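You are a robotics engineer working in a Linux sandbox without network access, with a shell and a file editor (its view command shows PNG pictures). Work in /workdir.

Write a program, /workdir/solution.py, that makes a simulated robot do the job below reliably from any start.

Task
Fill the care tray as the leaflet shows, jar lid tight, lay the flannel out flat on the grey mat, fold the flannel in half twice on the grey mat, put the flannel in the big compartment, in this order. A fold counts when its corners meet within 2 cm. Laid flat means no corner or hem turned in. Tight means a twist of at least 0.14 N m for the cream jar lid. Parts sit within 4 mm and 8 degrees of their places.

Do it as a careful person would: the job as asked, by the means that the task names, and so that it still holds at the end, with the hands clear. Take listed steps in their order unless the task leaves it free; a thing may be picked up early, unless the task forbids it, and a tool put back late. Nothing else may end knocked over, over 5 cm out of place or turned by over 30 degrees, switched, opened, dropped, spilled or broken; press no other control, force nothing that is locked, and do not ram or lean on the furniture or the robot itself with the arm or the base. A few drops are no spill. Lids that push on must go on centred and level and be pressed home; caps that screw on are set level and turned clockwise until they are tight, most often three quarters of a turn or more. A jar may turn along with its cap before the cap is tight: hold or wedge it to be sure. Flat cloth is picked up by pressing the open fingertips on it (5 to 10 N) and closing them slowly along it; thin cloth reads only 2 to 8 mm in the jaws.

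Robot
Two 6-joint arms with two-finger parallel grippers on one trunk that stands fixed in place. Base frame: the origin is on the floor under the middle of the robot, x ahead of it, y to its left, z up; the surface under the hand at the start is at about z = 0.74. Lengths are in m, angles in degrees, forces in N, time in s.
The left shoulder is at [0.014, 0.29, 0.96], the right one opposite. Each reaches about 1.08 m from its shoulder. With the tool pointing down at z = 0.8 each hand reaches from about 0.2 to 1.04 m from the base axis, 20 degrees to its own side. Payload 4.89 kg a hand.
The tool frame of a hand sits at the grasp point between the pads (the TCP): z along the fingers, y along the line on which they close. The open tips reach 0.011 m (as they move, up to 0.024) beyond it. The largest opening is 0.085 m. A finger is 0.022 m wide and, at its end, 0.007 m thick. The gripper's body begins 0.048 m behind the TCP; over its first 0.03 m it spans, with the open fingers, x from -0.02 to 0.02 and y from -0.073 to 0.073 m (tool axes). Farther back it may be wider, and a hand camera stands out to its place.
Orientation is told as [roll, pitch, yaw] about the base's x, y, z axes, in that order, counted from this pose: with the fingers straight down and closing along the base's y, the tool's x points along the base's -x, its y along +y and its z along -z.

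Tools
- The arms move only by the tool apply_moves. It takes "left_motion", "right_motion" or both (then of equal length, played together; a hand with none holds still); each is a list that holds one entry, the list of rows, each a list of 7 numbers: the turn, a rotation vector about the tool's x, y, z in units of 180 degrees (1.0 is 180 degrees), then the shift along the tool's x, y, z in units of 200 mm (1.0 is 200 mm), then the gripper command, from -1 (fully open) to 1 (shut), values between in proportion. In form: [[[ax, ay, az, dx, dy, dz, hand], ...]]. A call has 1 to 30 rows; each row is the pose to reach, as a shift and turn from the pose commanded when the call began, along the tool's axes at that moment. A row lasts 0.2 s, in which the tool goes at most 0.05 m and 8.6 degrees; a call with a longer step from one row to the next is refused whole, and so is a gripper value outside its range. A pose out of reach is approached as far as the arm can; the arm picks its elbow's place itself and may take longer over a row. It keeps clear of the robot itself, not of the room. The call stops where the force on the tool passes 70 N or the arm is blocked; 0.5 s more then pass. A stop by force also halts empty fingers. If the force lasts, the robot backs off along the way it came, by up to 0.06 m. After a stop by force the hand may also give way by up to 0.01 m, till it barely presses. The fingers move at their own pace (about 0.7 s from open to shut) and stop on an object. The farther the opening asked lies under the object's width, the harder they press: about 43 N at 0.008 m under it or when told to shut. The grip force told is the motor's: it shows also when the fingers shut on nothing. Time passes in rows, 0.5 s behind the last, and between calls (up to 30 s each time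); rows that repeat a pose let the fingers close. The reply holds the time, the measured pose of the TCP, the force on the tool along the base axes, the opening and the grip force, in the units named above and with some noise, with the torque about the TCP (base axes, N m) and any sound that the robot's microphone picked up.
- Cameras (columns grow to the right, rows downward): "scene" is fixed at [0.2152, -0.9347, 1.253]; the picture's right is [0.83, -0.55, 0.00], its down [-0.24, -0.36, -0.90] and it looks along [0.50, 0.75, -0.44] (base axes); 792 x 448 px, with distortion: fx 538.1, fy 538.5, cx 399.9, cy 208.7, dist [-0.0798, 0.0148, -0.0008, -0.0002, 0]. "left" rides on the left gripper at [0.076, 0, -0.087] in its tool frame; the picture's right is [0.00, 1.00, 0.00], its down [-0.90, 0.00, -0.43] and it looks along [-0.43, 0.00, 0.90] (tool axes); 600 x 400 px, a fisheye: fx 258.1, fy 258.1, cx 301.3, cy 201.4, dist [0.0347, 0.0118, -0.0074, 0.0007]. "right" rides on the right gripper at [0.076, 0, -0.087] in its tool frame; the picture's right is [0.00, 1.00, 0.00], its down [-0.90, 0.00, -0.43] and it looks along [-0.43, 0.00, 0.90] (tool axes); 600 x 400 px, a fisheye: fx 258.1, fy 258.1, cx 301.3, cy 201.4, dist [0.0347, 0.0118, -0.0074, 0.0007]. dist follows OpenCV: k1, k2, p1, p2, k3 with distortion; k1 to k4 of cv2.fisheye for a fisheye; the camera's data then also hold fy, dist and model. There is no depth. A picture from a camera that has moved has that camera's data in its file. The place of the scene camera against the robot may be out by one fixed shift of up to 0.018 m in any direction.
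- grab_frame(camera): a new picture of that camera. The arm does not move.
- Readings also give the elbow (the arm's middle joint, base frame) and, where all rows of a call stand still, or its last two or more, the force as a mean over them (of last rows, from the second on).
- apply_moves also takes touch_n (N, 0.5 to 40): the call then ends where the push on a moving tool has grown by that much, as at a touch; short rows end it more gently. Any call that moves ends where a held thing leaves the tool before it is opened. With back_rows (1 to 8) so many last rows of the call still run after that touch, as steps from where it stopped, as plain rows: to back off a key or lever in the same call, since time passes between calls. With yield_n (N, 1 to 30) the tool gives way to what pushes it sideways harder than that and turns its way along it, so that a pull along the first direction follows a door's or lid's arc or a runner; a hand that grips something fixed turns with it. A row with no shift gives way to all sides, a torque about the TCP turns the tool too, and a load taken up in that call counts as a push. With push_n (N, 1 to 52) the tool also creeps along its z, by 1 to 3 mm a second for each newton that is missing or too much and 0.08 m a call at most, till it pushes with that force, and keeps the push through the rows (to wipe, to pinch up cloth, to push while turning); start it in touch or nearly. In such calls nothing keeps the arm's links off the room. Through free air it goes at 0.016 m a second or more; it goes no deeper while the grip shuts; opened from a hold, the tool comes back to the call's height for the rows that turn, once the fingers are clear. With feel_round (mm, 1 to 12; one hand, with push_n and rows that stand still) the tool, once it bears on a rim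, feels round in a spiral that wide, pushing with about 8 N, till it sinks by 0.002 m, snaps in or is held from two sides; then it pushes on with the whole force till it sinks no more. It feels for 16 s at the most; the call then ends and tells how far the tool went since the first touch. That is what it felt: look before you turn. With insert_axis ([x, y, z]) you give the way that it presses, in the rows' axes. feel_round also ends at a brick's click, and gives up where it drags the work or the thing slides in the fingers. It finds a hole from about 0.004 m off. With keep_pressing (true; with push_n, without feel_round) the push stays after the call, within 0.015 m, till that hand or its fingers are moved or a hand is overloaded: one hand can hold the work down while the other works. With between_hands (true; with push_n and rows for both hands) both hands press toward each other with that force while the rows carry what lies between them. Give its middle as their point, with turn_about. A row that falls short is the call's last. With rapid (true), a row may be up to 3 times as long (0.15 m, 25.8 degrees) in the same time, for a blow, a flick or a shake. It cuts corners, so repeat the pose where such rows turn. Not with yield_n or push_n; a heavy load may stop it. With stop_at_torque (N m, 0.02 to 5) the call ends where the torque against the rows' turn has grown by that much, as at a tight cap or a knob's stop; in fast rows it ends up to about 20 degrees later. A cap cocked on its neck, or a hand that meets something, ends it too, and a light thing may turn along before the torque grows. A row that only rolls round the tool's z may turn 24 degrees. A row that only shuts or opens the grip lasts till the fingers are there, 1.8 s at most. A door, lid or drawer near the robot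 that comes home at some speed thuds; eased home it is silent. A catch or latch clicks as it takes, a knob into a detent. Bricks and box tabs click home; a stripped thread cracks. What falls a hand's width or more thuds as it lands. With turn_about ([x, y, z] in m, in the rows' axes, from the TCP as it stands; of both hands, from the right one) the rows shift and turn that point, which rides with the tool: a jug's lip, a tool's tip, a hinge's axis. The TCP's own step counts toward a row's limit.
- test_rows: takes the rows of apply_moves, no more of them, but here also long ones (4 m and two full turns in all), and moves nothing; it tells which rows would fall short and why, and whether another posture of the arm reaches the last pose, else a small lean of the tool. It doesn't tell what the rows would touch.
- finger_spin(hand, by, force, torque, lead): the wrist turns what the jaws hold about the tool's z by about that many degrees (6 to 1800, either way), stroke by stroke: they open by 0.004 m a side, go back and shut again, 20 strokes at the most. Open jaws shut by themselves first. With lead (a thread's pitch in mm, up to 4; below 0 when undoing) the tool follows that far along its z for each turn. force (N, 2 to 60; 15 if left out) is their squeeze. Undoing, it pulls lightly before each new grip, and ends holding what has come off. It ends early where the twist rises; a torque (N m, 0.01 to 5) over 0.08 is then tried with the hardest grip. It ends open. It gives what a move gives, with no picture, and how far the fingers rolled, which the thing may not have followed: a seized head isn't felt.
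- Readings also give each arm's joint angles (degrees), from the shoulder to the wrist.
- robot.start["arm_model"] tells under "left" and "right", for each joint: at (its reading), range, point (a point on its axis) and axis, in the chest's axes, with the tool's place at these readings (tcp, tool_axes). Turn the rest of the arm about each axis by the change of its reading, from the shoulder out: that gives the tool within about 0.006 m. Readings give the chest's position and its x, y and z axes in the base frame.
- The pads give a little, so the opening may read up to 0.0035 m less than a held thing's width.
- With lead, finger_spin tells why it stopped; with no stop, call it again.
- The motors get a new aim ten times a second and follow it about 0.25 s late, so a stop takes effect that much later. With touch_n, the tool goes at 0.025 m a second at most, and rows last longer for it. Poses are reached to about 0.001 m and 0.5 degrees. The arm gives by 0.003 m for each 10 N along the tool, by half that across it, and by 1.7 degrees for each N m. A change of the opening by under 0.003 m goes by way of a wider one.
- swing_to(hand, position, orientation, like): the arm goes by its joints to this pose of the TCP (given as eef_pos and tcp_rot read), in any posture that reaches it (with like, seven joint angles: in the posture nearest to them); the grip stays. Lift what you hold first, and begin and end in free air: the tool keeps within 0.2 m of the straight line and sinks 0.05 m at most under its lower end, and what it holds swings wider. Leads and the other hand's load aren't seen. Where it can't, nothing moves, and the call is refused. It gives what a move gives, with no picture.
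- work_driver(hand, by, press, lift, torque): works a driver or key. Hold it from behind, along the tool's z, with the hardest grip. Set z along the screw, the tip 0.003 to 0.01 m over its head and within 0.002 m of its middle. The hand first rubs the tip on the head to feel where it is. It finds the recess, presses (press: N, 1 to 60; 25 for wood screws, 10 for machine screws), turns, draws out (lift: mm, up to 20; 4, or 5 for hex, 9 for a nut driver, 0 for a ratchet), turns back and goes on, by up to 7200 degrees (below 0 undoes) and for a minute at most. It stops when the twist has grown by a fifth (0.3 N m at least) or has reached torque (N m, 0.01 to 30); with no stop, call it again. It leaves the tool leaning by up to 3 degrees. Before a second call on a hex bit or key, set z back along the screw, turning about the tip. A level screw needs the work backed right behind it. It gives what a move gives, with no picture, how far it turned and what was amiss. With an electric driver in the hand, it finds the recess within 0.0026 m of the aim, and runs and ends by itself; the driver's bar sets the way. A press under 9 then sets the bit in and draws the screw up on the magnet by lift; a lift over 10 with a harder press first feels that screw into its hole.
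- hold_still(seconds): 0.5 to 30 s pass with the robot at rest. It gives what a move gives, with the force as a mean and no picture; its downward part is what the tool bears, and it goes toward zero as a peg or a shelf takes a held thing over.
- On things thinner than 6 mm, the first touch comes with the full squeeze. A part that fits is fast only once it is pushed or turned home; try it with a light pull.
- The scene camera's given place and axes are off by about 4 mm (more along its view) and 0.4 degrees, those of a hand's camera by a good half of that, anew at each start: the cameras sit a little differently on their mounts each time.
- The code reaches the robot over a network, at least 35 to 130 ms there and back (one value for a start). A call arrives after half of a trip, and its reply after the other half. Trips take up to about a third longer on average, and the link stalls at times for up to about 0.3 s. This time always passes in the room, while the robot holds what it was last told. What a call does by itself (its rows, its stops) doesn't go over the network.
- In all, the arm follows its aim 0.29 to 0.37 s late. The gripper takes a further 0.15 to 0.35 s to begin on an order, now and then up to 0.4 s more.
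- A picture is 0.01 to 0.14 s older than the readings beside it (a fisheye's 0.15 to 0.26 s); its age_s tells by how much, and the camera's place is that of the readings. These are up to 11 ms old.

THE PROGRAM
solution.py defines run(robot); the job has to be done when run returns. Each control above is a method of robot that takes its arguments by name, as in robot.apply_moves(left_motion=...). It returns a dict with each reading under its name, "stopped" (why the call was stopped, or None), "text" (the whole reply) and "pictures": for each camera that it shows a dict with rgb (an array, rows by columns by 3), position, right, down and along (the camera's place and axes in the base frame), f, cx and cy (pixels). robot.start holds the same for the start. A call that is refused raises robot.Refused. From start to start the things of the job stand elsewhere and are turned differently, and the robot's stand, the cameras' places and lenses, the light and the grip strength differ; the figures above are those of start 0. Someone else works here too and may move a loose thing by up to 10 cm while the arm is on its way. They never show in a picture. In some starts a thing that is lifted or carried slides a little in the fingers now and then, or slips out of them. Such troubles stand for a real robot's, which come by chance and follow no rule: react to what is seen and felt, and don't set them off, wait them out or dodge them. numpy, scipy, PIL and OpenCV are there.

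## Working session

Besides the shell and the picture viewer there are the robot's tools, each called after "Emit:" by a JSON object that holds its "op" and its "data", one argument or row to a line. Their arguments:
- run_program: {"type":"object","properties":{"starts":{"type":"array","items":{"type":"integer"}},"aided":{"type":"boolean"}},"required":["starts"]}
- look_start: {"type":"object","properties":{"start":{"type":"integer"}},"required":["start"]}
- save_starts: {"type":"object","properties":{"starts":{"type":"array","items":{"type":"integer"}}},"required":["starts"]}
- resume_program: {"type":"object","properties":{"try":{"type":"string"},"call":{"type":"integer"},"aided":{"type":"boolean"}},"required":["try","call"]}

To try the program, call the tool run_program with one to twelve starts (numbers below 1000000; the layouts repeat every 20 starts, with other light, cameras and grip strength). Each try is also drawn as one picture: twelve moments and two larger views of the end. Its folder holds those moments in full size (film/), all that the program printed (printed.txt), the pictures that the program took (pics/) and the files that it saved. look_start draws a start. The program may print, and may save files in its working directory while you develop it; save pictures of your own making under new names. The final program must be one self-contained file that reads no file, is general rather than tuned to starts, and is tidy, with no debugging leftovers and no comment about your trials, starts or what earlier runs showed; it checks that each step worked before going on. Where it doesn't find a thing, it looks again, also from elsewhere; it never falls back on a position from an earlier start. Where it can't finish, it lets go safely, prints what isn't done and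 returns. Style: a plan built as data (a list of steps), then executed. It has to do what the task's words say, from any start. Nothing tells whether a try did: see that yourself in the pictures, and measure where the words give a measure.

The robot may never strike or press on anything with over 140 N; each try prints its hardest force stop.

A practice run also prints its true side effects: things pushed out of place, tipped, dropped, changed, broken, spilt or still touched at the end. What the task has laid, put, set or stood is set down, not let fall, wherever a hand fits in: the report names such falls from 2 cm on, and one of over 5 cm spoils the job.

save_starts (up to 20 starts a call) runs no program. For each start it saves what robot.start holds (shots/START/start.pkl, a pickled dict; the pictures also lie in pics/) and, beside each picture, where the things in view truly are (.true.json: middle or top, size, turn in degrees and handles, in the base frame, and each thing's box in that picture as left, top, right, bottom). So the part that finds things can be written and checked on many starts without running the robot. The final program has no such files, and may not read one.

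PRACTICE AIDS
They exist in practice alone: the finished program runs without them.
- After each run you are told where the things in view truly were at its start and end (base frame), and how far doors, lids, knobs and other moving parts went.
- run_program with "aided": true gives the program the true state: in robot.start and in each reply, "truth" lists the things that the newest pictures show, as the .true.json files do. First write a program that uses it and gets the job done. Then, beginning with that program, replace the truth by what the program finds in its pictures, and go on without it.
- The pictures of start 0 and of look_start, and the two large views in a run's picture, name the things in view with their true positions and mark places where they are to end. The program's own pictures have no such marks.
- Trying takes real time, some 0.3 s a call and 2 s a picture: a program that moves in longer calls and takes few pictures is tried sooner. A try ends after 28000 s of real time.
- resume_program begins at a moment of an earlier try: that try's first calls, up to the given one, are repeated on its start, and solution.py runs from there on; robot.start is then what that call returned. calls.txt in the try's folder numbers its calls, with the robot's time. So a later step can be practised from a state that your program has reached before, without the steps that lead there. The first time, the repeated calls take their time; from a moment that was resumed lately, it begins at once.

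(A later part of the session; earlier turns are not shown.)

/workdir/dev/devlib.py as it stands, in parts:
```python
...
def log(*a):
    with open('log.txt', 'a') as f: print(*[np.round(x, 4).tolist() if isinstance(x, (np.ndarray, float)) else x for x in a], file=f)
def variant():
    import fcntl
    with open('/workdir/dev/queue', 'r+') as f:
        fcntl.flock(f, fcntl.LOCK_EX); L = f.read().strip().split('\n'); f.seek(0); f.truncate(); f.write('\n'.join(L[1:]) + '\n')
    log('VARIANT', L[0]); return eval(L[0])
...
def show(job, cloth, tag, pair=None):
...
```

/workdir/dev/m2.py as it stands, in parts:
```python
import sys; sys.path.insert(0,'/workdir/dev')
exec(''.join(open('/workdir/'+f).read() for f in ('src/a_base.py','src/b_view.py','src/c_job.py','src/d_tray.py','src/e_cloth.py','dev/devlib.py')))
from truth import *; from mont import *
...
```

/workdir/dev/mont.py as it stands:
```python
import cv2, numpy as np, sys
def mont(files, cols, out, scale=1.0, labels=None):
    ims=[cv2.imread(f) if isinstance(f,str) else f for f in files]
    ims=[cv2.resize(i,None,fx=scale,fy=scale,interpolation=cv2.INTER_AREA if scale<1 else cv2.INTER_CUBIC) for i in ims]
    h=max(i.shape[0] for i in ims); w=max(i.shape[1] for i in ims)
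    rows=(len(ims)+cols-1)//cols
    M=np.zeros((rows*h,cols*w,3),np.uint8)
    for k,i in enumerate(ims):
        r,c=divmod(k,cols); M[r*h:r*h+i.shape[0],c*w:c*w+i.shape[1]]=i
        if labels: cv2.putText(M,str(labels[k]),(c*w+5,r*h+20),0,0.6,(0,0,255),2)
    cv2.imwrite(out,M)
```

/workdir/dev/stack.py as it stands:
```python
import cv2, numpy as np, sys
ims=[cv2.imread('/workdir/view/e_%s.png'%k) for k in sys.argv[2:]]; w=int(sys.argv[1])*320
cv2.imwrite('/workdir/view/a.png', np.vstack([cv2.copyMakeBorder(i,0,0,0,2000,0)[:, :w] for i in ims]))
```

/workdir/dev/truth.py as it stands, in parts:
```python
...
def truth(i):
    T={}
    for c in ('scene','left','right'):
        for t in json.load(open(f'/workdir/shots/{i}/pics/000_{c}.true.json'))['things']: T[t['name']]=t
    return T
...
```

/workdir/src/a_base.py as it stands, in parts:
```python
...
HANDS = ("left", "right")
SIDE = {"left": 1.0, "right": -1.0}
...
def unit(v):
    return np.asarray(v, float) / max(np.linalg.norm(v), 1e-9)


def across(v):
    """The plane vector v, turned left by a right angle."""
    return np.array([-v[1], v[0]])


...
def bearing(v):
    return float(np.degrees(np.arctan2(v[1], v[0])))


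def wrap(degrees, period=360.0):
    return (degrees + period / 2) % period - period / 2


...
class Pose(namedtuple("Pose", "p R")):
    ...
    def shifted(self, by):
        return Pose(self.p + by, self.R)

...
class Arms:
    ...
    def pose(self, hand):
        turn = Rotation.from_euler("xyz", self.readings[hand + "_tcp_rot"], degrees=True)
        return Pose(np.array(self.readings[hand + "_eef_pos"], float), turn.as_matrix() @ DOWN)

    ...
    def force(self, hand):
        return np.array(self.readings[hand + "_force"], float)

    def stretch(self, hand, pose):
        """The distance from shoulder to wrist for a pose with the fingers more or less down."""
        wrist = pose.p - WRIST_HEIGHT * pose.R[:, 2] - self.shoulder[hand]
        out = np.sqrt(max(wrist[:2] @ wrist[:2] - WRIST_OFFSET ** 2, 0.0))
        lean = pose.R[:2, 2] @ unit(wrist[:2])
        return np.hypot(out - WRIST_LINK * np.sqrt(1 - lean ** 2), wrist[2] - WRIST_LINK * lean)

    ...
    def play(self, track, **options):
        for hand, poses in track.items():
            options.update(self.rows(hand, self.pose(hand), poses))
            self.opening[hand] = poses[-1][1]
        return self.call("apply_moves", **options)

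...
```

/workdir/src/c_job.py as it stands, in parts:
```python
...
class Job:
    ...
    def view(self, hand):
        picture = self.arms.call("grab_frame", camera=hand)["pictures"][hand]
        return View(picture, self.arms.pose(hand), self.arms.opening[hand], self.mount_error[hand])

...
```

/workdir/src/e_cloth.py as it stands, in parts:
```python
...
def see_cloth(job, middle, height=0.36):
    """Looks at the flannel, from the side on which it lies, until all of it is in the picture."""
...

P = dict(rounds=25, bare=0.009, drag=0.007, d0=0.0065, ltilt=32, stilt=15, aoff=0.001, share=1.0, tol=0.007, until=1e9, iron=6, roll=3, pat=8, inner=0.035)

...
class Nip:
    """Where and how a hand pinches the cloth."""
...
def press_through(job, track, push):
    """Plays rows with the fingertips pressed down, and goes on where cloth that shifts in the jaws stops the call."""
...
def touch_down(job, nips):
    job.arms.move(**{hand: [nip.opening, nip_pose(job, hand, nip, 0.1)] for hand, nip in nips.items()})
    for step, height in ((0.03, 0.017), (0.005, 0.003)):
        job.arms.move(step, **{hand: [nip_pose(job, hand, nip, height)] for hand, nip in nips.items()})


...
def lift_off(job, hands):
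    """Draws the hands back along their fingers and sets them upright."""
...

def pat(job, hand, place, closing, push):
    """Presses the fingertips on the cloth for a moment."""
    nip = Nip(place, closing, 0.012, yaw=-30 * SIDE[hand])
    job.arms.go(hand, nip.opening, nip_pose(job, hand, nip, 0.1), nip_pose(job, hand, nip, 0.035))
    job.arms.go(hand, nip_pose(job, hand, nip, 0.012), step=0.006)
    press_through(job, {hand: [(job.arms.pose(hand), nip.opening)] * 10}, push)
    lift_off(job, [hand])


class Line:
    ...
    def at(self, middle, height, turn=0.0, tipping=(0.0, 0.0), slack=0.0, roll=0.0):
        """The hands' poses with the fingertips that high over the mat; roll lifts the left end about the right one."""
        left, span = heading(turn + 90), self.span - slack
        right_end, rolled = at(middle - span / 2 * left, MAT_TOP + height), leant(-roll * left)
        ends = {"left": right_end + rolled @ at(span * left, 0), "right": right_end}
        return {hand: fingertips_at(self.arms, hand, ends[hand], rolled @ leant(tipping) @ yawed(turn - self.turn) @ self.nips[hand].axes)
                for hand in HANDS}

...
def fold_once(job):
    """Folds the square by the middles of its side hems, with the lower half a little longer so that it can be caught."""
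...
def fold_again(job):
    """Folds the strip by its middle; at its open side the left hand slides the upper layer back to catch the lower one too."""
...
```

```bash
cd /workdir && cat > /tmp/an5.py <<'E'
import sys, glob, re, numpy as np
def nums(s): return np.array([float(x) for x in re.findall(r'-?\d+\.?\d*(?:e-?\d+)?', s)])
def FL(l): return nums(l.split('FL [')[1].split('open')[0]).reshape(4,3)
def hands(l):
    return {m.group(1):(nums(m.group(2)),nums(m.group(3)),nums(m.group(4)),float(m.group(5))) for m in re.finditer(r' ([lr]) \[(.*?)\] \[(.*?)\] F\[(.*?)\] w([\d.]+)',l)}
for d in sorted(sum((glob.glob('/workdir/runs/%s_start*'%r) for r in sys.argv[1:]),[])):
    L=open(d+'/log.txt').read().split('\n'); first=True
    for i,l in enumerate(L):
        if l.startswith('SHOW') and ' fold1 ' in l and first:
            first=False
            j=max(k for k in range(i) if 'push_n' in L[k] and len(hands(L[k]))==2)
            k=max(k for k in range(j) if ' pic ' in L[k])
            T0=FL(L[k]); T1=FL(l); c=T0.mean(0)
            idx={(int(np.sign(t[0]-c[0])),int(np.sign(t[1]-c[1]))):n for n,t in enumerate(T0)}
            if len(idx)<4: continue
            left=np.array([-np.sin(np.radians(20)),np.cos(np.radians(20)),0]); al=np.array([left[1],-left[0],0])
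            fl,fr,nl,nr=idx[1,1],idx[1,-1],idx[-1,1],idx[-1,-1]
            u=(T0[fl]+T0[nl]-T0[fr]-T0[nr]); u/=np.linalg.norm(u)
            txt='skew %3.0f %3.0f  a %3.0f %3.0f b %3.0f %3.0f'%tuple(1e3*np.array([(T0[fl]-T0[nl])@u,(T0[fr]-T0[nr])@u,(T1[fl]-T1[nl])@al,(T1[fr]-T1[nr])@al,(T1[fl]-T1[nl])@left,(T1[fr]-T1[nr])@left]))
            i2=next((k for k in range(i,len(L)) if L[k].startswith('SHOW') and ' fold2 ' in L[k]),None)
            if i2:
                j=min(k for k in range(i,i2) if 'push_n' in L[k] and len(hands(L[k]))==2); H=hands(L[j-1]); H2=hands(L[j]); T2=FL(L[i2])
                # bottom = far half (inner); leading = near end (right corners)
                txt+=' | off in %3.0f out %3.0f w %.1f %.1f'%(1e3*(H['l'][0]-(T1[fl]+T1[fr])/2)@al,1e3*(H['l'][0]-(T1[nl]+T1[nr])/2)@al,H2['l'][3]*1e3,H2['r'][3]*1e3)
                m=T2.mean(0); o=[nr,fr,fl,nl]
                txt+=' along '+' '.join('%4.0f'%(1e3*(T2[n]-m)@al) for n in o)+' lat '+' '.join('%4.0f'%(1e3*(T2[n]-m)@left) for n in o)+' z '+' '.join('%2.0f'%(1e3*(T2[n][2]-.742)) for n in o)
                txt+=' gap %d'%(1e3*np.linalg.norm(T2[:,None]-T2[None],axis=-1).max())
            print(d[14:].replace('_start',':').ljust(8),txt)
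E
python3 /tmp/an5.py 030 032 034 046 047
```

```text
030:60   skew -23   5  a -14   2 b -18  -1 | off in  10 out   4 w 7.9 3.0 along    7   10  -11   -5 lat   -4   -4   -1    9 z  2  7 18 21 gap 26
030:62   skew  10  -0  a  13   1 b  -3  -1 | off in   3 out   9 w 2.2 1.9 along   -2  -23   31   -6 lat   44  -77   -1   35 z  1  1  4  3 gap 122
030:63   skew  12  19  a   4   6 b   3  -3 | off in  -3 out   2 w 5.1 2.7 along   -6  -12   27   -9 lat   33  -53  -12   32 z  1  1  1  3 gap 86
030:64   skew  -9  -7  a  -8  -8 b  11   2 | off in   3 out  -5 w 7.7 3.9 along   -5  -23   22    6 lat   58  -40  -64   47 z  3  3  1  1 gap 125
030:65   skew   2   5  a   5   3 b  -3   1 | off in  -1 out   3 w 2.2 2.3 along   -2  -19   18    3 lat   45  -72  -13   40 z  1  1  1  1 gap 118
030:67   skew  10  25  a  15  25 b  -6   9 | off in -10 out  10 w 2.2 3.0 along    8  -13    9   -4 lat  -10  -12    9   14 z  1  5 14 18 gap 32
030:69   skew   3   7  a  -5  -6 b  19  11 | off in   3 out  -2 w 2.7 3.1 along   -5    0    5   -1 lat   -7    6    9   -8 z  1  6 10  6 gap 20
030:72   skew  -5  -5  a  -8 -10 b  -0  -2 | off in   5 out  -4 w 2.0 2.3 along  -13   -3   22   -6 lat   30    1  -47   16 z  7  1  1  8 gap 85
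030:76   skew  16  11  a  14  10 b  -9   4 | off in  -5 out   7 w 7.5 2.2 along   -9    5   28  -25 lat   45  -27  -72   55 z 10  2  1 24 gap 139
030:77   skew  10   2  a  18  -6 b   4  -1 | off in   4 out  10 w 2.4 3.1 along   -2  -17   16    4 lat   45  -40  -42   38 z  6  1  4 15 gap 88
030:78   skew  -2  -5  a  -4  -8 b  -1  -1 | off in   4 out  -1 w 2.4 3.7 along  -12  -18   33   -4 lat   30  -21  -42   33 z  6  1  5  9 gap 85
032:80   skew  -7  -2  a  -5  -4 b  -3  -4 | off in   4 out  -0 w 2.3 2.5 along   -6   -2    1    7 lat    2    4   -2   -4 z 12  3 12 20 gap 20
032:81   skew  -3  -3  a  -1  -3 b   0  -1 | off in   2 out  -0 w 3.8 2.4 along   -6    4    3   -1 lat    1   -4    3   -1 z  1  1  2  6 gap 11
032:82   skew  20  19  a   8   8 b  -4  -3 | off in  -3 out   5 w 2.7 2.9 along   -4   -0    6   -1 lat    3   -0    1   -3 z  1  6  8  8 gap 12
032:83   skew -33  -3  a -19 -10 b -10   4 | off in   9 out  -5 w 4.8 4.1 along   -5    2   -1    4 lat    6    5  -10   -1 z  1  1 15 16 gap 21
032:84   skew  -5  -2  a  -2  -4 b  -2   0
032:86   skew   1   1  a   4  -1 b   2   1 | off in  -0 out   2 w 3.2 3.4 along   -4   -7    7    3 lat   -5    5    4   -4 z  1  9 12 16 gap 17
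032:88   skew  -2   1  a  -0  -3 b  -1  -1 | off in   4 out   2 w 2.6 4.0 along   -5    3    6   -4 lat    5   -4   -1   -0 z  1  2  1 10 gap 12
032:93   skew  -0  -5  a  -3 -11 b   2  -0 | off in   5 out  -2 w 2.4 2.4 along  -11    2    7    2 lat    3    1    1   -5 z  9 10 14 14 gap 19
032:94   skew   4  -2  a   2  -8 b  13   1 | off in   4 out   1 w 2.8 2.0 along  -22   11    9    2 lat   -2    6    6   -9 z  1  2  4 19 gap 33
032:99   skew  -8  -8  a  -4 -11 b -12   3 | off in   5 out  -2 w 3.6 2.6 along  -10    8    0    3 lat    5    1  -11    5 z  9 13 13 16 gap 19
034:102  skew   2  -1  a  -1  -6 b  -2  -1 | off in   2 out  -1 w 1.4 2.5 along  -25   -7   42  -10 lat   46  -27  -59   40 z 26  1  1 33 gap 127
034:106  skew  -3 -11  a  -2 -12 b  -2   4 | off in   5 out  -3 w 4.4 1.9 along  -17    3   10    4 lat    4   11   -8   -7 z  1  1 13 17 gap 31
034:108  skew  -6   2  a   1   6 b -23  -0 | off in   5 out   9 w 1.4 2.2 along  -17   -6   24   -1 lat   41  -63  -15   38 z 22  1  1 12 gap 106
034:110  skew  14  11  a   6   6 b   1  -1 | off in  -1 out   5 w 1.5 7.0 along   -6   -8   21   -7 lat   37  -67  -10   39 z  1  1  1  8 gap 106
034:114  skew   3   3  a   4   3 b  -6 -23
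034:117  skew -42   2  a -25   0 b  -8   0 | off in  19 out   6 w 4.8 2.6 along    6    3  -13    4 lat    3    3   -6    0 z  1  5 18 19 gap 27
034:119  skew  11   6  a   7   2 b  -1  -2 | off in  -1 out   3 w 2.5 1.9 along    2    9   -4   -8 lat   -0   -2    5   -3 z  1  1  4  7 gap 17
046:102  skew   5  10  a   5   3 b  -2  -2 | off in  -1 out   3 w 2.8 2.8 along   -6   -1    3    4 lat    5    3    3  -10 z  1  5  6 11 gap 20
046:117  skew  -8 -12  a  -5 -10 b  -0  -1 | off in   7 out  -1 w 4.3 3.3 along   -9   12   -4    1 lat  -16   -1    9    7 z  7  1  8 14 gap 26
046:87   skew   6   0  a   7  -1 b  -2   0 | off in   0 out   3 w 8.3 5.0 along  -13    8   10   -5 lat    7   -2   -2   -3 z  1  1  5  7 gap 25
047:105  skew   3   9  a   3   3 b  -3  -3 | off in  -0 out   3 w 4.5 4.4 along   -5    4    2   -1 lat    2  -10    3    4 z  1  1  6 12 gap 18
047:108  skew   2  -5  a   2  -7 b  -2   8 | off in   6 out   3 w 2.3 4.7 along   -6   15   -4   -6 lat    4   -3   -0   -0 z  4  2  6 10 gap 23
047:114  skew  -2   1  a -10 -11 b  23  -2 | off in   5 out  -6 w 2.2 2.8 along  -17    2    4   10 lat    8    7    7  -23 z  1  2  9  9 gap 41
047:81   skew   7  23  a  15  20 b  -1  19 | off in  -6 out  11 w 2.3 2.8 along    7    1    5  -13 lat  -12   -0    6    7 z  1  1  6 15 gap 31
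047:83   skew   6   6  a  -2  -6 b  23  10
047:84   skew  -5  -4  a  -4  -6 b  -1   2 | off in   3 out  -1 w 2.1 4.9 along  -13    0   18   -6 lat   50   -2  -85   37 z  1  1  1  4 gap 138
047:87   skew   0   2  a  -6  -8 b  13  -2 | off in   5 out  -2 w 3.9 2.4 along    4    8   -3  -10 lat   -6    5    9   -8 z  1  8 16 14 gap 23
047:90   skew -19 -10  a -19 -11 b -12  -3 | off in  12 out  -3 w 2.3 3.9 along  -23  -14   32    5 lat   69  -55  -65   51 z 15  1  8 18 gap 145
047:94   skew  -2  38  a  -1  -5 b  -2  -1 | off in   6 out   3 w 2.3 2.4 along   -5   14   -5   -3 lat    5   -6    2   -1 z  1  1  5 14 gap 22
047:99   skew   7   5  a   7   3 b  -1   8 | off in  -0 out   5 w 0.0 2.3 along   -6   -8   15   -1 lat    5    3   -5   -3 z  1  9  1  2 gap 26
```

```bash
cd /workdir
cp /tmp/an4.py /tmp/an5.py dev/; cat dev/pick.py; python3 dev/pick.py 047 7 0.68 117:0-8 102:0-11
```

```text
import sys, glob; sys.path.insert(0,'/workdir/dev')
from mont import *
# usage: pick.py RUN cols scale s:a-b s:c ...
run=sys.argv[1]; ims=[]; lab=[]
for it in sys.argv[4:]:
    s,r=it.split(':'); r=[int(x) for x in r.split('-')]
    for k in range(r[0],r[-1]+1):
        f=f'/workdir/runs/{run}_start{s}/c{k:02d}.png'
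        if glob.glob(f): ims.append(f); lab.append(f'{s}:{k}')
mont(ims,int(sys.argv[2]),'/workdir/view/a.png',float(sys.argv[3]),lab)
```

View /workdir/view/a.png

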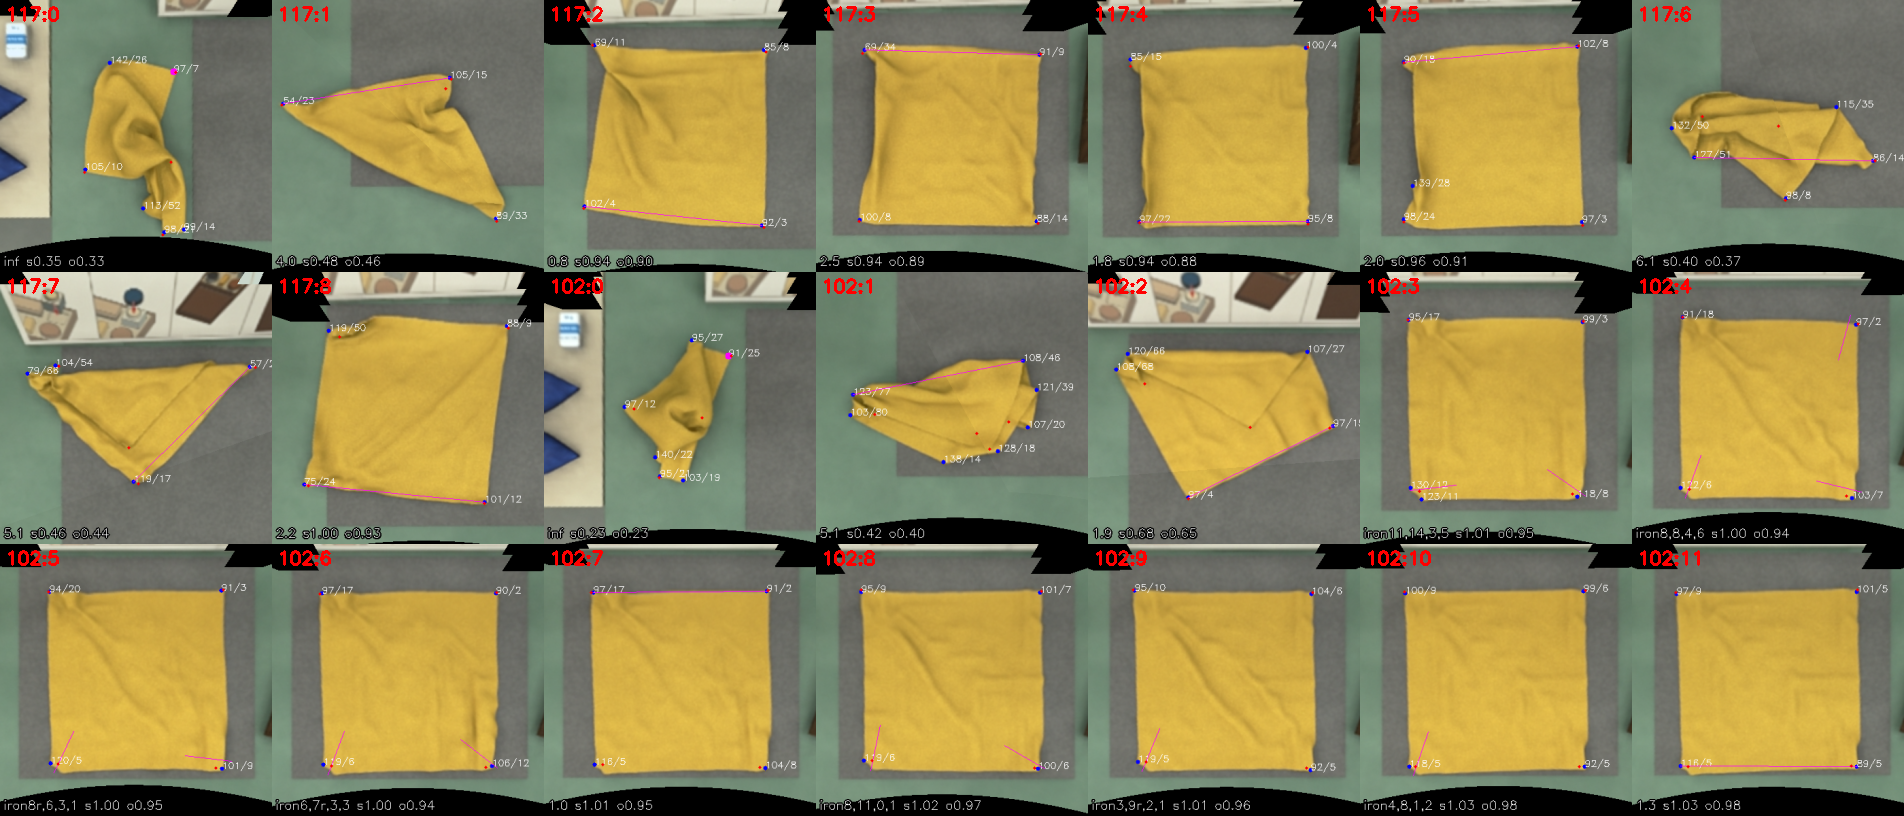

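```bash
cd /workdir && cat > dev/exp.py <<'E'
V = variant()
def corner_pic(k, tag):
    v = job.view('left') if False else None
def unroll(job, k, corner, way):
    A, B = ("left", "right") if k in (1, 2) else ("right", "left")
    nips = {A: Nip(corner - V['ins'] * way, across(way), 0.012, yaw=wrap(bearing(way) - 180)),
            B: Nip(corner - V['dist'] * way, across(way), V['ob'], yaw=wrap(bearing(way)))}
    touch_down(job, nips)
    job.arms.play({A: [(job.arms.pose(A), 0.012)] * 6}, push_n=V['na'], keep_pressing=True)
    now = job.arms.pose(B)
    path = np.r_[0, 0, 0, np.linspace(0, -V['d'], 14), -V['d']]
    r = job.arms.play({B: [(now.shifted(at(way * d, 0)), V['ob']) for d in path]}, push_n=V['nb'])
    log('FA', job.arms.force(A), 'FB', job.arms.force(B))
    lift_off(job, HANDS)
cloth = see_cloth(job, job.mat.xy, 0.36)
corners, flaws = cloth.flaws(job.mat.yaw); sizes = np.linalg.norm(flaws, axis=1); k = sizes.argmax()
show(job, cloth, 'iron' + str(np.round(sizes * 1e3)))
unroll(job, k, corners[k], unit(corners[k] - cloth.middle))
cloth = see_cloth(job, job.mat.xy, 0.36)
show(job, cloth, 'after' + str(np.round(np.linalg.norm(cloth.flaws(job.mat.yaw)[1], axis=1) * 1e3)))
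E
echo "dict(ins=0.004, dist=0.15, ob=0.05, na=3, nb=14, d=0.04)" > dev/queue; dev/mk t8
```

```text
(no output)
```

Emit:
{"op": "resume_program", "data": {
  "try": "032_start87",
  "call": 71,
  "aided": true
}}

```text
start 87: the program ran to its end; ended at 193 s after 11 calls; force stops 0; side effects: none; picture: runs/048_start87/film.png
truly, at the start (base frame, m): care tray middle [0.727, -0.146, 0.757], turned 92.0 degrees; black polish tin middle [0.62, -0.344, 0.751], turned -111.0 degrees; brown polish tin middle [0.7, -0.468, 0.751], turned 133.0 degrees; suede block middle [0.858, -0.414, 0.753], turned 148.0 degrees; horsehair brush middle [0.727, -0.334, 0.756], turned -111.0 degrees; shoe cream jar middle [0.792, -0.475, 0.762], turned -89.0 degrees; cream jar lid middle [0.984, -0.24, 0.747], turned 120.0 degrees; flannel middle [0.827, 0.333, 0.757], its own corners [[0.725, 0.353, 0.742], [0.824, 0.304, 0.741], [0.917, 0.271, 0.741], [0.828, 0.426, 0.744]], 24% lying open; grey mat top [0.778, 0.095, 0.742], turned -90.0 degrees; big compartment top [0.799, -0.144, 0.747], turned 92.0 degrees
truly, at the end (base frame, m): care tray middle [0.725, -0.192, 0.756], turned 90.0 degrees; black polish tin middle [0.62, -0.344, 0.751], turned -111.0 degrees; brown polish tin middle [0.7, -0.468, 0.751], turned 133.0 degrees; suede block middle [0.858, -0.414, 0.753], turned 148.0 degrees; horsehair brush middle [0.726, -0.341, 0.756], turned -111.0 degrees; shoe cream jar middle [0.792, -0.475, 0.762], turned -89.0 degrees; cream jar lid middle [0.984, -0.24, 0.747], turned 120.0 degrees; flannel middle [0.752, 0.088, 0.746], its own corners [[0.639, 0.234, 0.743], [0.872, 0.195, 0.743], [0.886, -0.034, 0.749], [0.629, -0.032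, 0.743]], 84% lying open; grey mat top [0.778, 0.095, 0.742], turned -90.0 degrees; big compartment top [0.797, -0.192, 0.746], turned 90.0 degrees; leaflet middle [1.047, 0.12, 0.873], turned -90.0 degrees; heel block middle [0.667, -0.603, 0.754], turned -90.0 degrees; heel trim middle [0.751, -0.603, 0.756], turned -90.0 degrees
iron[ 2.  1. 18.  3.] s1.03 o0.98
after[ 3.  8. 18.  9.] s0.88 o0.84
```

```bash
cd /workdir; cut -c1-250 runs/048*/log.txt | tail -22
```

```text
VARIANT dict(ins=0.004, dist=0.15, ob=0.05, na=3, nb=14, d=0.04)
#1 apply t=166  l [0.807, 0.0964, 1.0121] [0.1, 0.4, 0.3] F[-0.7, 0.5, 0.2] w0.0852
#2 pic left FL [[0.633, 0.235, 0.743], [0.889, 0.201, 0.743], [0.89, -0.043, 0.749], [0.629, -0.032, 0.743]] open 0.98 top 0.763
SHOW 2 iron[ 2.  1. 18.  3.] s1.03 o0.98 FL [[0.633, 0.235, 0.743], [0.889, 0.201, 0.743], [0.89, -0.043, 0.749], [0.629, -0.032, 0.743]] open 0.98 top 0.763
#3 apply t=171  l [0.8991, 0.2034, 0.8641] [0.1, -0.1, -142.0] F[0.2, 0.9, 0.4] w0.0115 r [0.7819, 0.1082, 0.8658] [0.2, 0.0, 38.1] F[0.0, -0.4, 0.3] w0.0498
#4 apply t=174  l [0.8976, 0.2002, 0.7823] [0.2, 0.0, -141.4] F[-0.4, -0.2, 0.2] w0.0115 r [0.7852, 0.1115, 0.7831] [-0.2, 0.0, 38.1] F[-0.5, 0.2, 0.1] w0.0498
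#5 apply t=175  l [0.8971, 0.2023, 0.7682] [0.2, 0.0, -141.9] F[0.0, -0.4, 2.1] w0.0115 r [0.7821, 0.1111, 0.7678] [-0.2, 0.1, 38.6] F[-0.2, -1.0, 0.1] w0.0498
#6 apply t=177 {'push_n': 3, 'keep_pressing': True} l [0.8972, 0.2021, 0.7681] [0.1, 0.0, -141.9] F[0.4, -0.8, 3.0] w0.0115
#7 apply t=181 {'push_n': 14} r [0.7545, 0.0895, 0.7638] [-0.3, -0.9, 38.7] F[8.1, 6.2, 12.3] w0.0511
FA [-1.4, -2.4, 2.4] FB [8.1, 6.2, 12.3]
#8 apply t=183  l [0.8971, 0.2025, 0.8788] [-0.2, 0.1, -141.9] F[0.1, 0.0, -0.1] w0.0115 r [0.7518, 0.0869, 0.8703] [0.5, 0.9, 38.6] F[0.1, -0.1, 0.0] w0.0497
#9 apply t=187  r [0.4784, -0.3855, 1.0234] [0.0, -0.5, -0.2] F[-0.2, 0.2, 0.0] w0.0497
#10 apply t=192  l [0.8083, 0.094, 1.012] [0.1, -0.2, 0.2] F[0.1, -0.5, -0.4] w0.0852
#11 pic left FL [[0.639, 0.234, 0.743], [0.872, 0.195, 0.743], [0.886, -0.034, 0.749], [0.629, -0.032, 0.743]] open 0.84 top 0.763
SHOW 11 after[ 3.  8. 18.  9.] s0.88 o0.84 FL [[0.639, 0.234, 0.743], [0.872, 0.195, 0.743], [0.886, -0.034, 0.749], [0.629, -0.032, 0.743]] open 0.84 top 0.763
```

View /workdir/view/e.png

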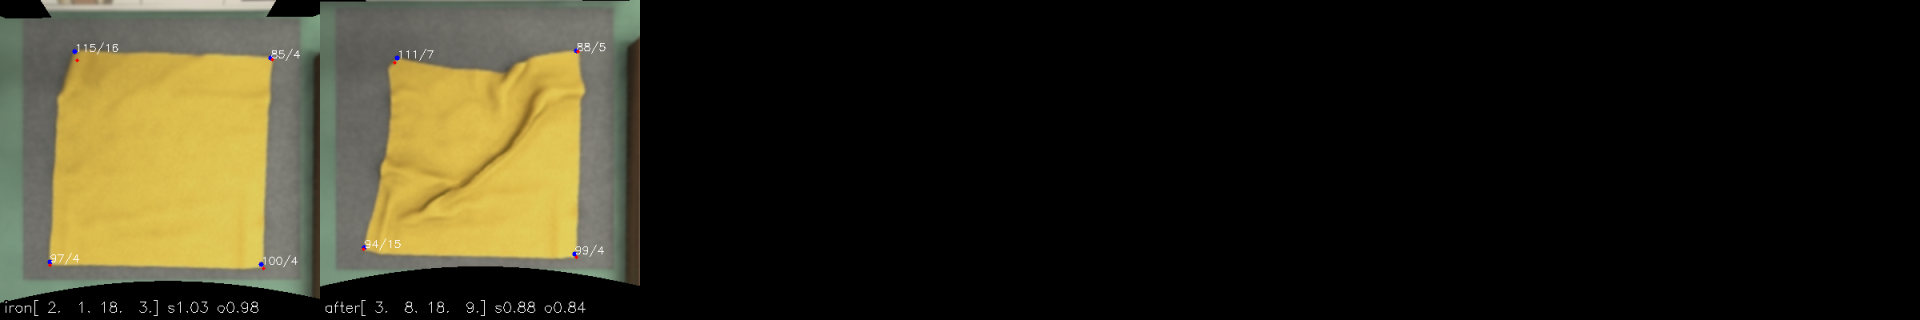

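```bash
cd /workdir && python3 - <<'E'
import re
s=open('src/e_cloth.py').read()
s=s.replace("bare=0.009, drag=0.007, d0=0.0065, ltilt=32, stilt=15, aoff=0.001","bare=0.0, drag=0.012, d0=0.0035, ltilt=28, stilt=15, aoff=-0.0015")
s=s.replace('''def pat(job''','''def stretch(job, places, extra):
    """Presses a hand on the cloth at each of two places and draws them apart by that much."""
    way = unit(places["left"] - places["right"])
    nips = {hand: Nip(places[hand], across(way), 0.02, yaw=wrap(bearing(way) - 90) - 50 * SIDE[hand]) for hand in HANDS}
    touch_down(job, nips)
    shares = np.r_[0, 0, 0, 0, np.linspace(0, 1, 6), 1]
    press_through(job, {hand: [(job.arms.pose(hand).shifted(at(SIDE[hand] * way * share * extra / 2, 0)), nip.opening)
                               for share in shares] for hand, nip in nips.items()}, 6)
    lift_off(job, HANDS)


def pat(job''')
open('src/e_cloth.py','w').write(s)
E
cat > dev/exp.py <<'E'
V = variant()
def skew(cloth):
    corners, flaws = cloth.flaws(job.mat.yaw); m = corners + flaws
    T = np.array(robot.truth['flannel']['own_corners'])[:, :2]; T = np.array([T[np.linalg.norm(T - c, axis=1).argmin()] for c in corners])
    d = lambda m: np.linalg.norm(m[:2] - m[2:], axis=1)
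    STORY.append('diag seen %s corners %s true %s' % tuple(np.round(d(x) * 1e3, 1) for x in (m, corners, T)))
    return m, d(m)
cloth = see_cloth(job, job.mat.xy, 0.36); show(job, cloth, 'flat')
for _ in range(V['n']):
    m, d = skew(cloth); e = d[0] - d[1] - V['want']
    if abs(e) < 0.003: break
    L, R = (2, 0) if e < 0 else (1, 3)
    way = unit(m[L] - m[R])
    stretch(job, {'left': m[L] - 0.03 * way, 'right': m[R] + 0.03 * way}, abs(e) / 2 + 0.002)
    cloth = see_cloth(job, job.mat.xy, 0.36); show(job, cloth, 'stretched%.0f' % (abs(e) * 500 + 2))
skew(cloth)
fold_once(job)
if V['f2']: fold_again(job)
E
printf "dict(n=2, want=0.02, f2=0)\ndict(n=2, want=0.0, f2=1)\n" > dev/queue; dev/mk t8; grep -n "SHOW" runs/047_start84/log.txt | cut -c1-60
```

```text
33:SHOW 28 5.1 s0.32 o0.30 FL [[0.619, 0.367, 0.747], [0.734
49:SHOW 41 iron5,1,11,5 s1.05 o0.98 FL [[0.869, 0.051, 0.753
58:SHOW 48 FLAT s1.05 o0.98 FL [[0.869, 0.051, 0.753], [0.61
77:SHOW 64 fold1 s0.54 o0.51 gap 6 8 FL [[0.569, 0.153, 0.74
91:SHOW 75 fold2 s0.36 o0.34 gap 138 FL [[0.753, 0.169, 0.74
```

Emit:
{"op": "resume_program", "data": {
  "try": "047_start84",
  "call": 48,
  "aided": true
}}

```text
start 84: the program ran to its end; ended at 190 s after 33 calls; force stops 0; side effects: none; picture: runs/049_start84/film.png
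truly, at the start (base frame, m): care tray middle [0.743, -0.176, 0.756], turned -90.0 degrees; black polish tin middle [0.415, -0.23, 0.751], turned -91.0 degrees; brown polish tin middle [0.913, -0.408, 0.751], turned -96.0 degrees; suede block middle [0.819, -0.429, 0.753], turned -97.0 degrees; horsehair brush middle [0.484, -0.439, 0.756], turned -147.0 degrees; shoe cream jar middle [0.661, -0.383, 0.762], turned 11.0 degrees; cream jar lid middle [0.861, -0.339, 0.747], turned -174.0 degrees; flannel middle [0.73, 0.397, 0.753], its own corners [[0.619, 0.367, 0.747], [0.734, 0.355, 0.741], [0.838, 0.38, 0.741], [0.737, 0.518, 0.741]], 30% lying open; grey mat top [0.728, 0.145, 0.742], turned -90.0 degrees; big compartment top [0.671, -0.177, 0.746], turned -90.0 degrees; heel trim middle [0.701, -0.553, 0.756], turned -90.0 degrees; heel block middle [0.617, -0.553, 0.754], turned -90.0 degrees; heel lift middle [0.785, -0.553, 0.752], turned -90.0 degrees; leaflet middle [0.99, 0.155, 0.873], turned -89.0 degrees; heel tip middle [0.869, -0.553, 0.758], turned -90.0 degrees; steel shank middle [0.667, -0.631, 0.772], turned -90.0 degrees
truly, at the end (base frame, m): care tray middle [0.743, -0.176, 0.756], turned -90.0 degrees; black polish tin middle [0.415, -0.23, 0.751], turned -91.0 degrees; brown polish tin middle [0.913, -0.408, 0.751], turned -96.0 degrees; suede block middle [0.819, -0.429, 0.753], turned -97.0 degrees; horsehair brush middle [0.484, -0.439, 0.756], turned -147.0 degrees; shoe cream jar middle [0.661, -0.383, 0.762], turned 11.0 degrees; cream jar lid middle [0.861, -0.339, 0.747], turned -174.0 degrees; flannel middle [0.717, 0.144, 0.745], its own corners [[0.57, 0.157, 0.744], [0.573, 0.157, 0.746], [0.824, 0.247, 0.752], [0.824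, 0.245, 0.743]], 51% lying open; grey mat top [0.728, 0.145, 0.742], turned -90.0 degrees; big compartment top [0.671, -0.177, 0.746], turned -90.0 degrees; leaflet middle [0.991, 0.154, 0.873], turned -89.0 degrees; heel block middle [0.617, -0.553, 0.754], turned -90.0 degrees; heel trim middle [0.701, -0.553, 0.756], turned -90.0 degrees; steel shank middle [0.667, -0.631, 0.772], turned -90.0 degrees
flat s1.05 o0.98
diag seen [372.2 377.6] corners [369.3 376.4] true [368.6 374.8]
stretched15 s1.06 o1.00
diag seen [377.4 376.1] corners [374.9 375.5] true [374.2 374.8]
stretched11 s1.06 o1.00
diag seen [379.2 374.6] corners [377.1 373.5] true [375.6 373.4]
[[-135,0,-2],[-132,-1,0],[134,2,6],[134,0,-3]]
fold1 s0.53 o0.51 gap 3 9
```

Emit:
{"op": "resume_program", "data": {
  "try": "047_start84",
  "call": 48,
  "aided": true
}}

```text
start 84: the program ran to its end; ended at 218 s after 45 calls; force stops 0; side effects: none; picture: runs/050_start84/film.png
truly, at the start (base frame, m): care tray middle [0.743, -0.176, 0.756], turned -90.0 degrees; black polish tin middle [0.415, -0.23, 0.751], turned -91.0 degrees; brown polish tin middle [0.913, -0.408, 0.751], turned -96.0 degrees; suede block middle [0.819, -0.429, 0.753], turned -97.0 degrees; horsehair brush middle [0.484, -0.439, 0.756], turned -147.0 degrees; shoe cream jar middle [0.661, -0.383, 0.762], turned 11.0 degrees; cream jar lid middle [0.861, -0.339, 0.747], turned -174.0 degrees; flannel middle [0.73, 0.397, 0.753], its own corners [[0.619, 0.367, 0.747], [0.734, 0.355, 0.741], [0.838, 0.38, 0.741], [0.737, 0.518, 0.741]], 30% lying open; grey mat top [0.728, 0.145, 0.742], turned -90.0 degrees; big compartment top [0.671, -0.177, 0.746], turned -90.0 degrees; heel trim middle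 [0.701, -0.553, 0.756], turned -90.0 degrees; heel block middle [0.617, -0.553, 0.754], turned -90.0 degrees; heel lift middle [0.785, -0.553, 0.752], turned -90.0 degrees; leaflet middle [0.99, 0.155, 0.873], turned -89.0 degrees; heel tip middle [0.869, -0.553, 0.758], turned -90.0 degrees; steel shank middle [0.667, -0.631, 0.772], turned -90.0 degrees
truly, at the end (base frame, m): care tray middle [0.743, -0.176, 0.756], turned -90.0 degrees; black polish tin middle [0.415, -0.23, 0.751], turned -91.0 degrees; brown polish tin middle [0.913, -0.408, 0.751], turned -96.0 degrees; suede block middle [0.819, -0.429, 0.753], turned -97.0 degrees; horsehair brush middle [0.484, -0.439, 0.756], turned -147.0 degrees; shoe cream jar middle [0.661, -0.383, 0.762], turned 11.0 degrees; cream jar lid middle [0.861, -0.339, 0.747], turned -174.0 degrees; flannel middle [0.688, 0.132, 0.747], its own corners [[0.747, 0.208, 0.743], [0.707, 0.219, 0.743], [0.721, 0.208, 0.756], [0.726, 0.207, 0.746]], 28% lying open; grey mat top [0.728, 0.145, 0.742], turned -90.0 degrees; big compartment top [0.671, -0.177, 0.746], turned -90.0 degrees; leaflet middle [0.992, 0.154, 0.873], turned -89.0 degrees; heel block middle [0.617, -0.553, 0.754], turned -90.0 degrees; heel trim middle [0.701, -0.553, 0.756], turned -90.0 degrees; steel shank middle [0.667, -0.631, 0.772], turned -90.0 degrees
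TROUBLE the second fold is not neat
flat s1.05 o0.98
diag seen [372.5 378. ] corners [369.9 376.4] true [368.6 374.8]
stretched5 s1.05 o0.98
diag seen [372.9 378.1] corners [370.7 376.4] true [369.3 374.8]
stretched5 s1.05 o0.98
diag seen [373.3 377.2] corners [370.  376.4] true [369.3 374.8]
[[-136,0,-2],[-131,-1,0],[136,1,6],[132,0,-3]]
fold1 s0.54 o0.51 gap 5 9
[[19,-11,-4],[-13,15,-4],[-5,-1,9],[-1,-4,-1]]
fold2 s0.31 o0.28 gap 41
```

```bash
cd /workdir; python3 dev/stack.py 6 049 050
```

```text
(no output)
```

View /workdir/view/a.png

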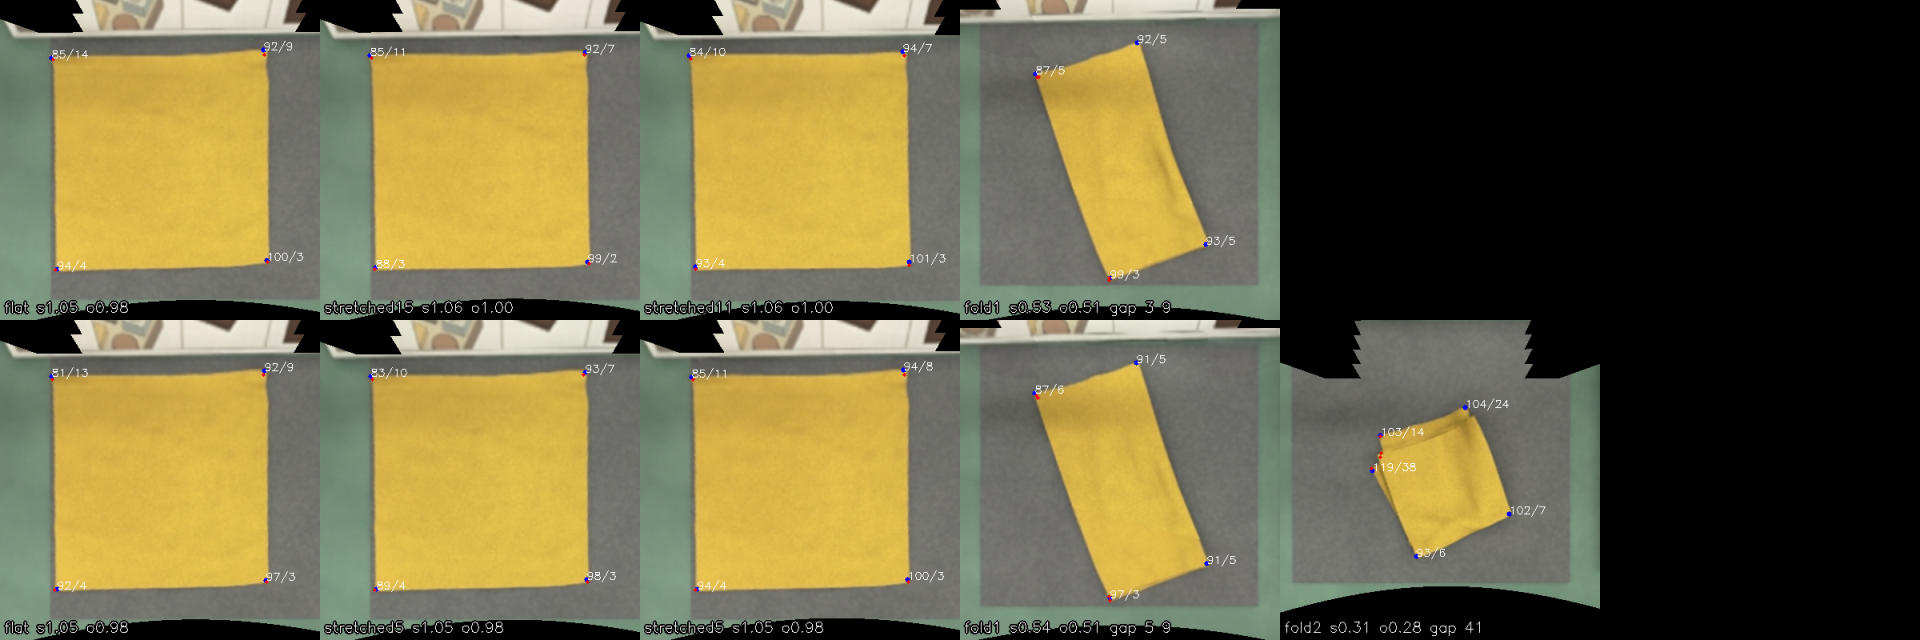

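```bash
cd /workdir; cut -c1-250 runs/050*/log.txt | tail -19
```

```text
#33 pic left FL [[0.571, 0.156, 0.744], [0.576, 0.157, 0.746], [0.827, 0.248, 0.752], [0.824, 0.246, 0.743]] open 0.51 top 0.757
LOC fold1 [[-136, 0, -2], [-131, -1, 0], [136, 1, 6], [132, 0, -3]] [269.0, 133.0]
SHOW 33 fold1 s0.54 o0.51 gap 5 9 FL [[0.571, 0.156, 0.744], [0.576, 0.157, 0.746], [0.827, 0.248, 0.752], [0.824, 0.246, 0.743]] open 0.51 top 0.757
#34 apply t=187  l [0.6976, 0.2039, 0.8697] [-0.3, 0.2, -70.4] F[0.1, -0.7, -0.2] w0.0340 r [0.7371, 0.0866, 0.8679] [0.3, -14.7, 109.3] F[0.1, -0.6, -0.2] w0.0344
#35 apply t=189  l [0.6987, 0.2012, 0.7873] [0.3, -0.1, -70.9] F[0.6, -0.2, -0.4] w0.0340 r [0.7429, 0.0866, 0.782] [-0.3, -14.9, 109.4] F[0.3, 0.2, -0.6] w0.0344
#36 apply t=190  l [0.6964, 0.2052, 0.7738] [-0.2, -0.2, -70.4] F[0.0, 0.1, -0.4] w0.0340 r [0.7387, 0.0866, 0.7706] [-0.2, -15.4, 109.8] F[0.5, 0.3, 0.9] w0.0344
#37 apply t=196 {'push_n': 8} l [0.6979, 0.2036, 0.7695] [0.6, -27.9, -70.5] F[-0.6, 0.1, 2.1] w0.0104 r [0.7399, 0.0888, 0.7698] [-0.4, -14.7, 109.4] F[-0.2, 0.5, 1.3] w0.0090 stopped in row 22 (left hand): the held thing left the tool; the commande
#38 apply t=198 {'push_n': 8} l [0.6998, 0.2017, 0.7698] [0.0, -28.0, -70.7] F[2.8, 1.9, 4.9] w0.0025 r [0.7382, 0.0868, 0.7706] [0.2, -15.1, 109.2] F[-1.9, -1.5, 8.1] w0.0021
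#39 apply t=202  l [0.8111, 0.2386, 0.9061] [-0.3, -27.9, -70.0] F[0.2, -0.1, 0.4] w0.0021 r [0.8487, 0.1241, 0.9074] [-11.0, -17.5, 112.9] F[-0.1, -0.1, -1.1] w0.0021
HANG 0.0021 0.0021
#40 apply t=207  l [0.6033, 0.1713, 0.7731] [22.4, -26.3, -80.9] F[0.1, -0.1, -0.1] w0.0021 r [0.6446, 0.0523, 0.7773] [-20.9, -14.1, 114.8] F[0.4, 1.1, 1.5] w0.0021
#41 apply t=209  l [0.5887, 0.1665, 0.7741] [22.4, -26.3, -80.9] F[-0.2, 0.8, -0.5] w0.0301 r [0.631, 0.0468, 0.7757] [-20.9, -14.1, 114.8] F[0.8, 0.0, 0.1] w0.0299
#42 apply t=211  l [0.578, 0.1755, 0.8805] [0.2, 0.2, -70.7] F[-0.6, 0.0, -1.3] w0.0301 r [0.6263, 0.0385, 0.88] [-0.2, 0.1, 109.6] F[-1.0, -0.4, 0.4] w0.0299
#43 apply t=215  r [0.4794, -0.3343, 1.0202] [0.3, 0.1, -0.1] F[-0.3, -0.2, -0.7] w0.0299
#44 apply t=218  l [0.7292, 0.1295, 0.9328] [0.0, 0.3, 0.1] F[-0.2, 0.3, 0.3] w0.0849
#45 pic left FL [[0.747, 0.208, 0.743], [0.707, 0.219, 0.743], [0.721, 0.208, 0.756], [0.726, 0.207, 0.746]] open 0.28 top 0.779
LOC fold2 [[19, -11, -4], [-13, 15, -4], [-5, -1, 9], [-1, -4, -1]] [150.0, 138.0]
SHOW 45 fold2 s0.31 o0.28 gap 41 FL [[0.747, 0.208, 0.743], [0.707, 0.219, 0.743], [0.721, 0.208, 0.756], [0.726, 0.207, 0.746]] open 0.28 top 0.779
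TROUBLE the second fold is not neat
```

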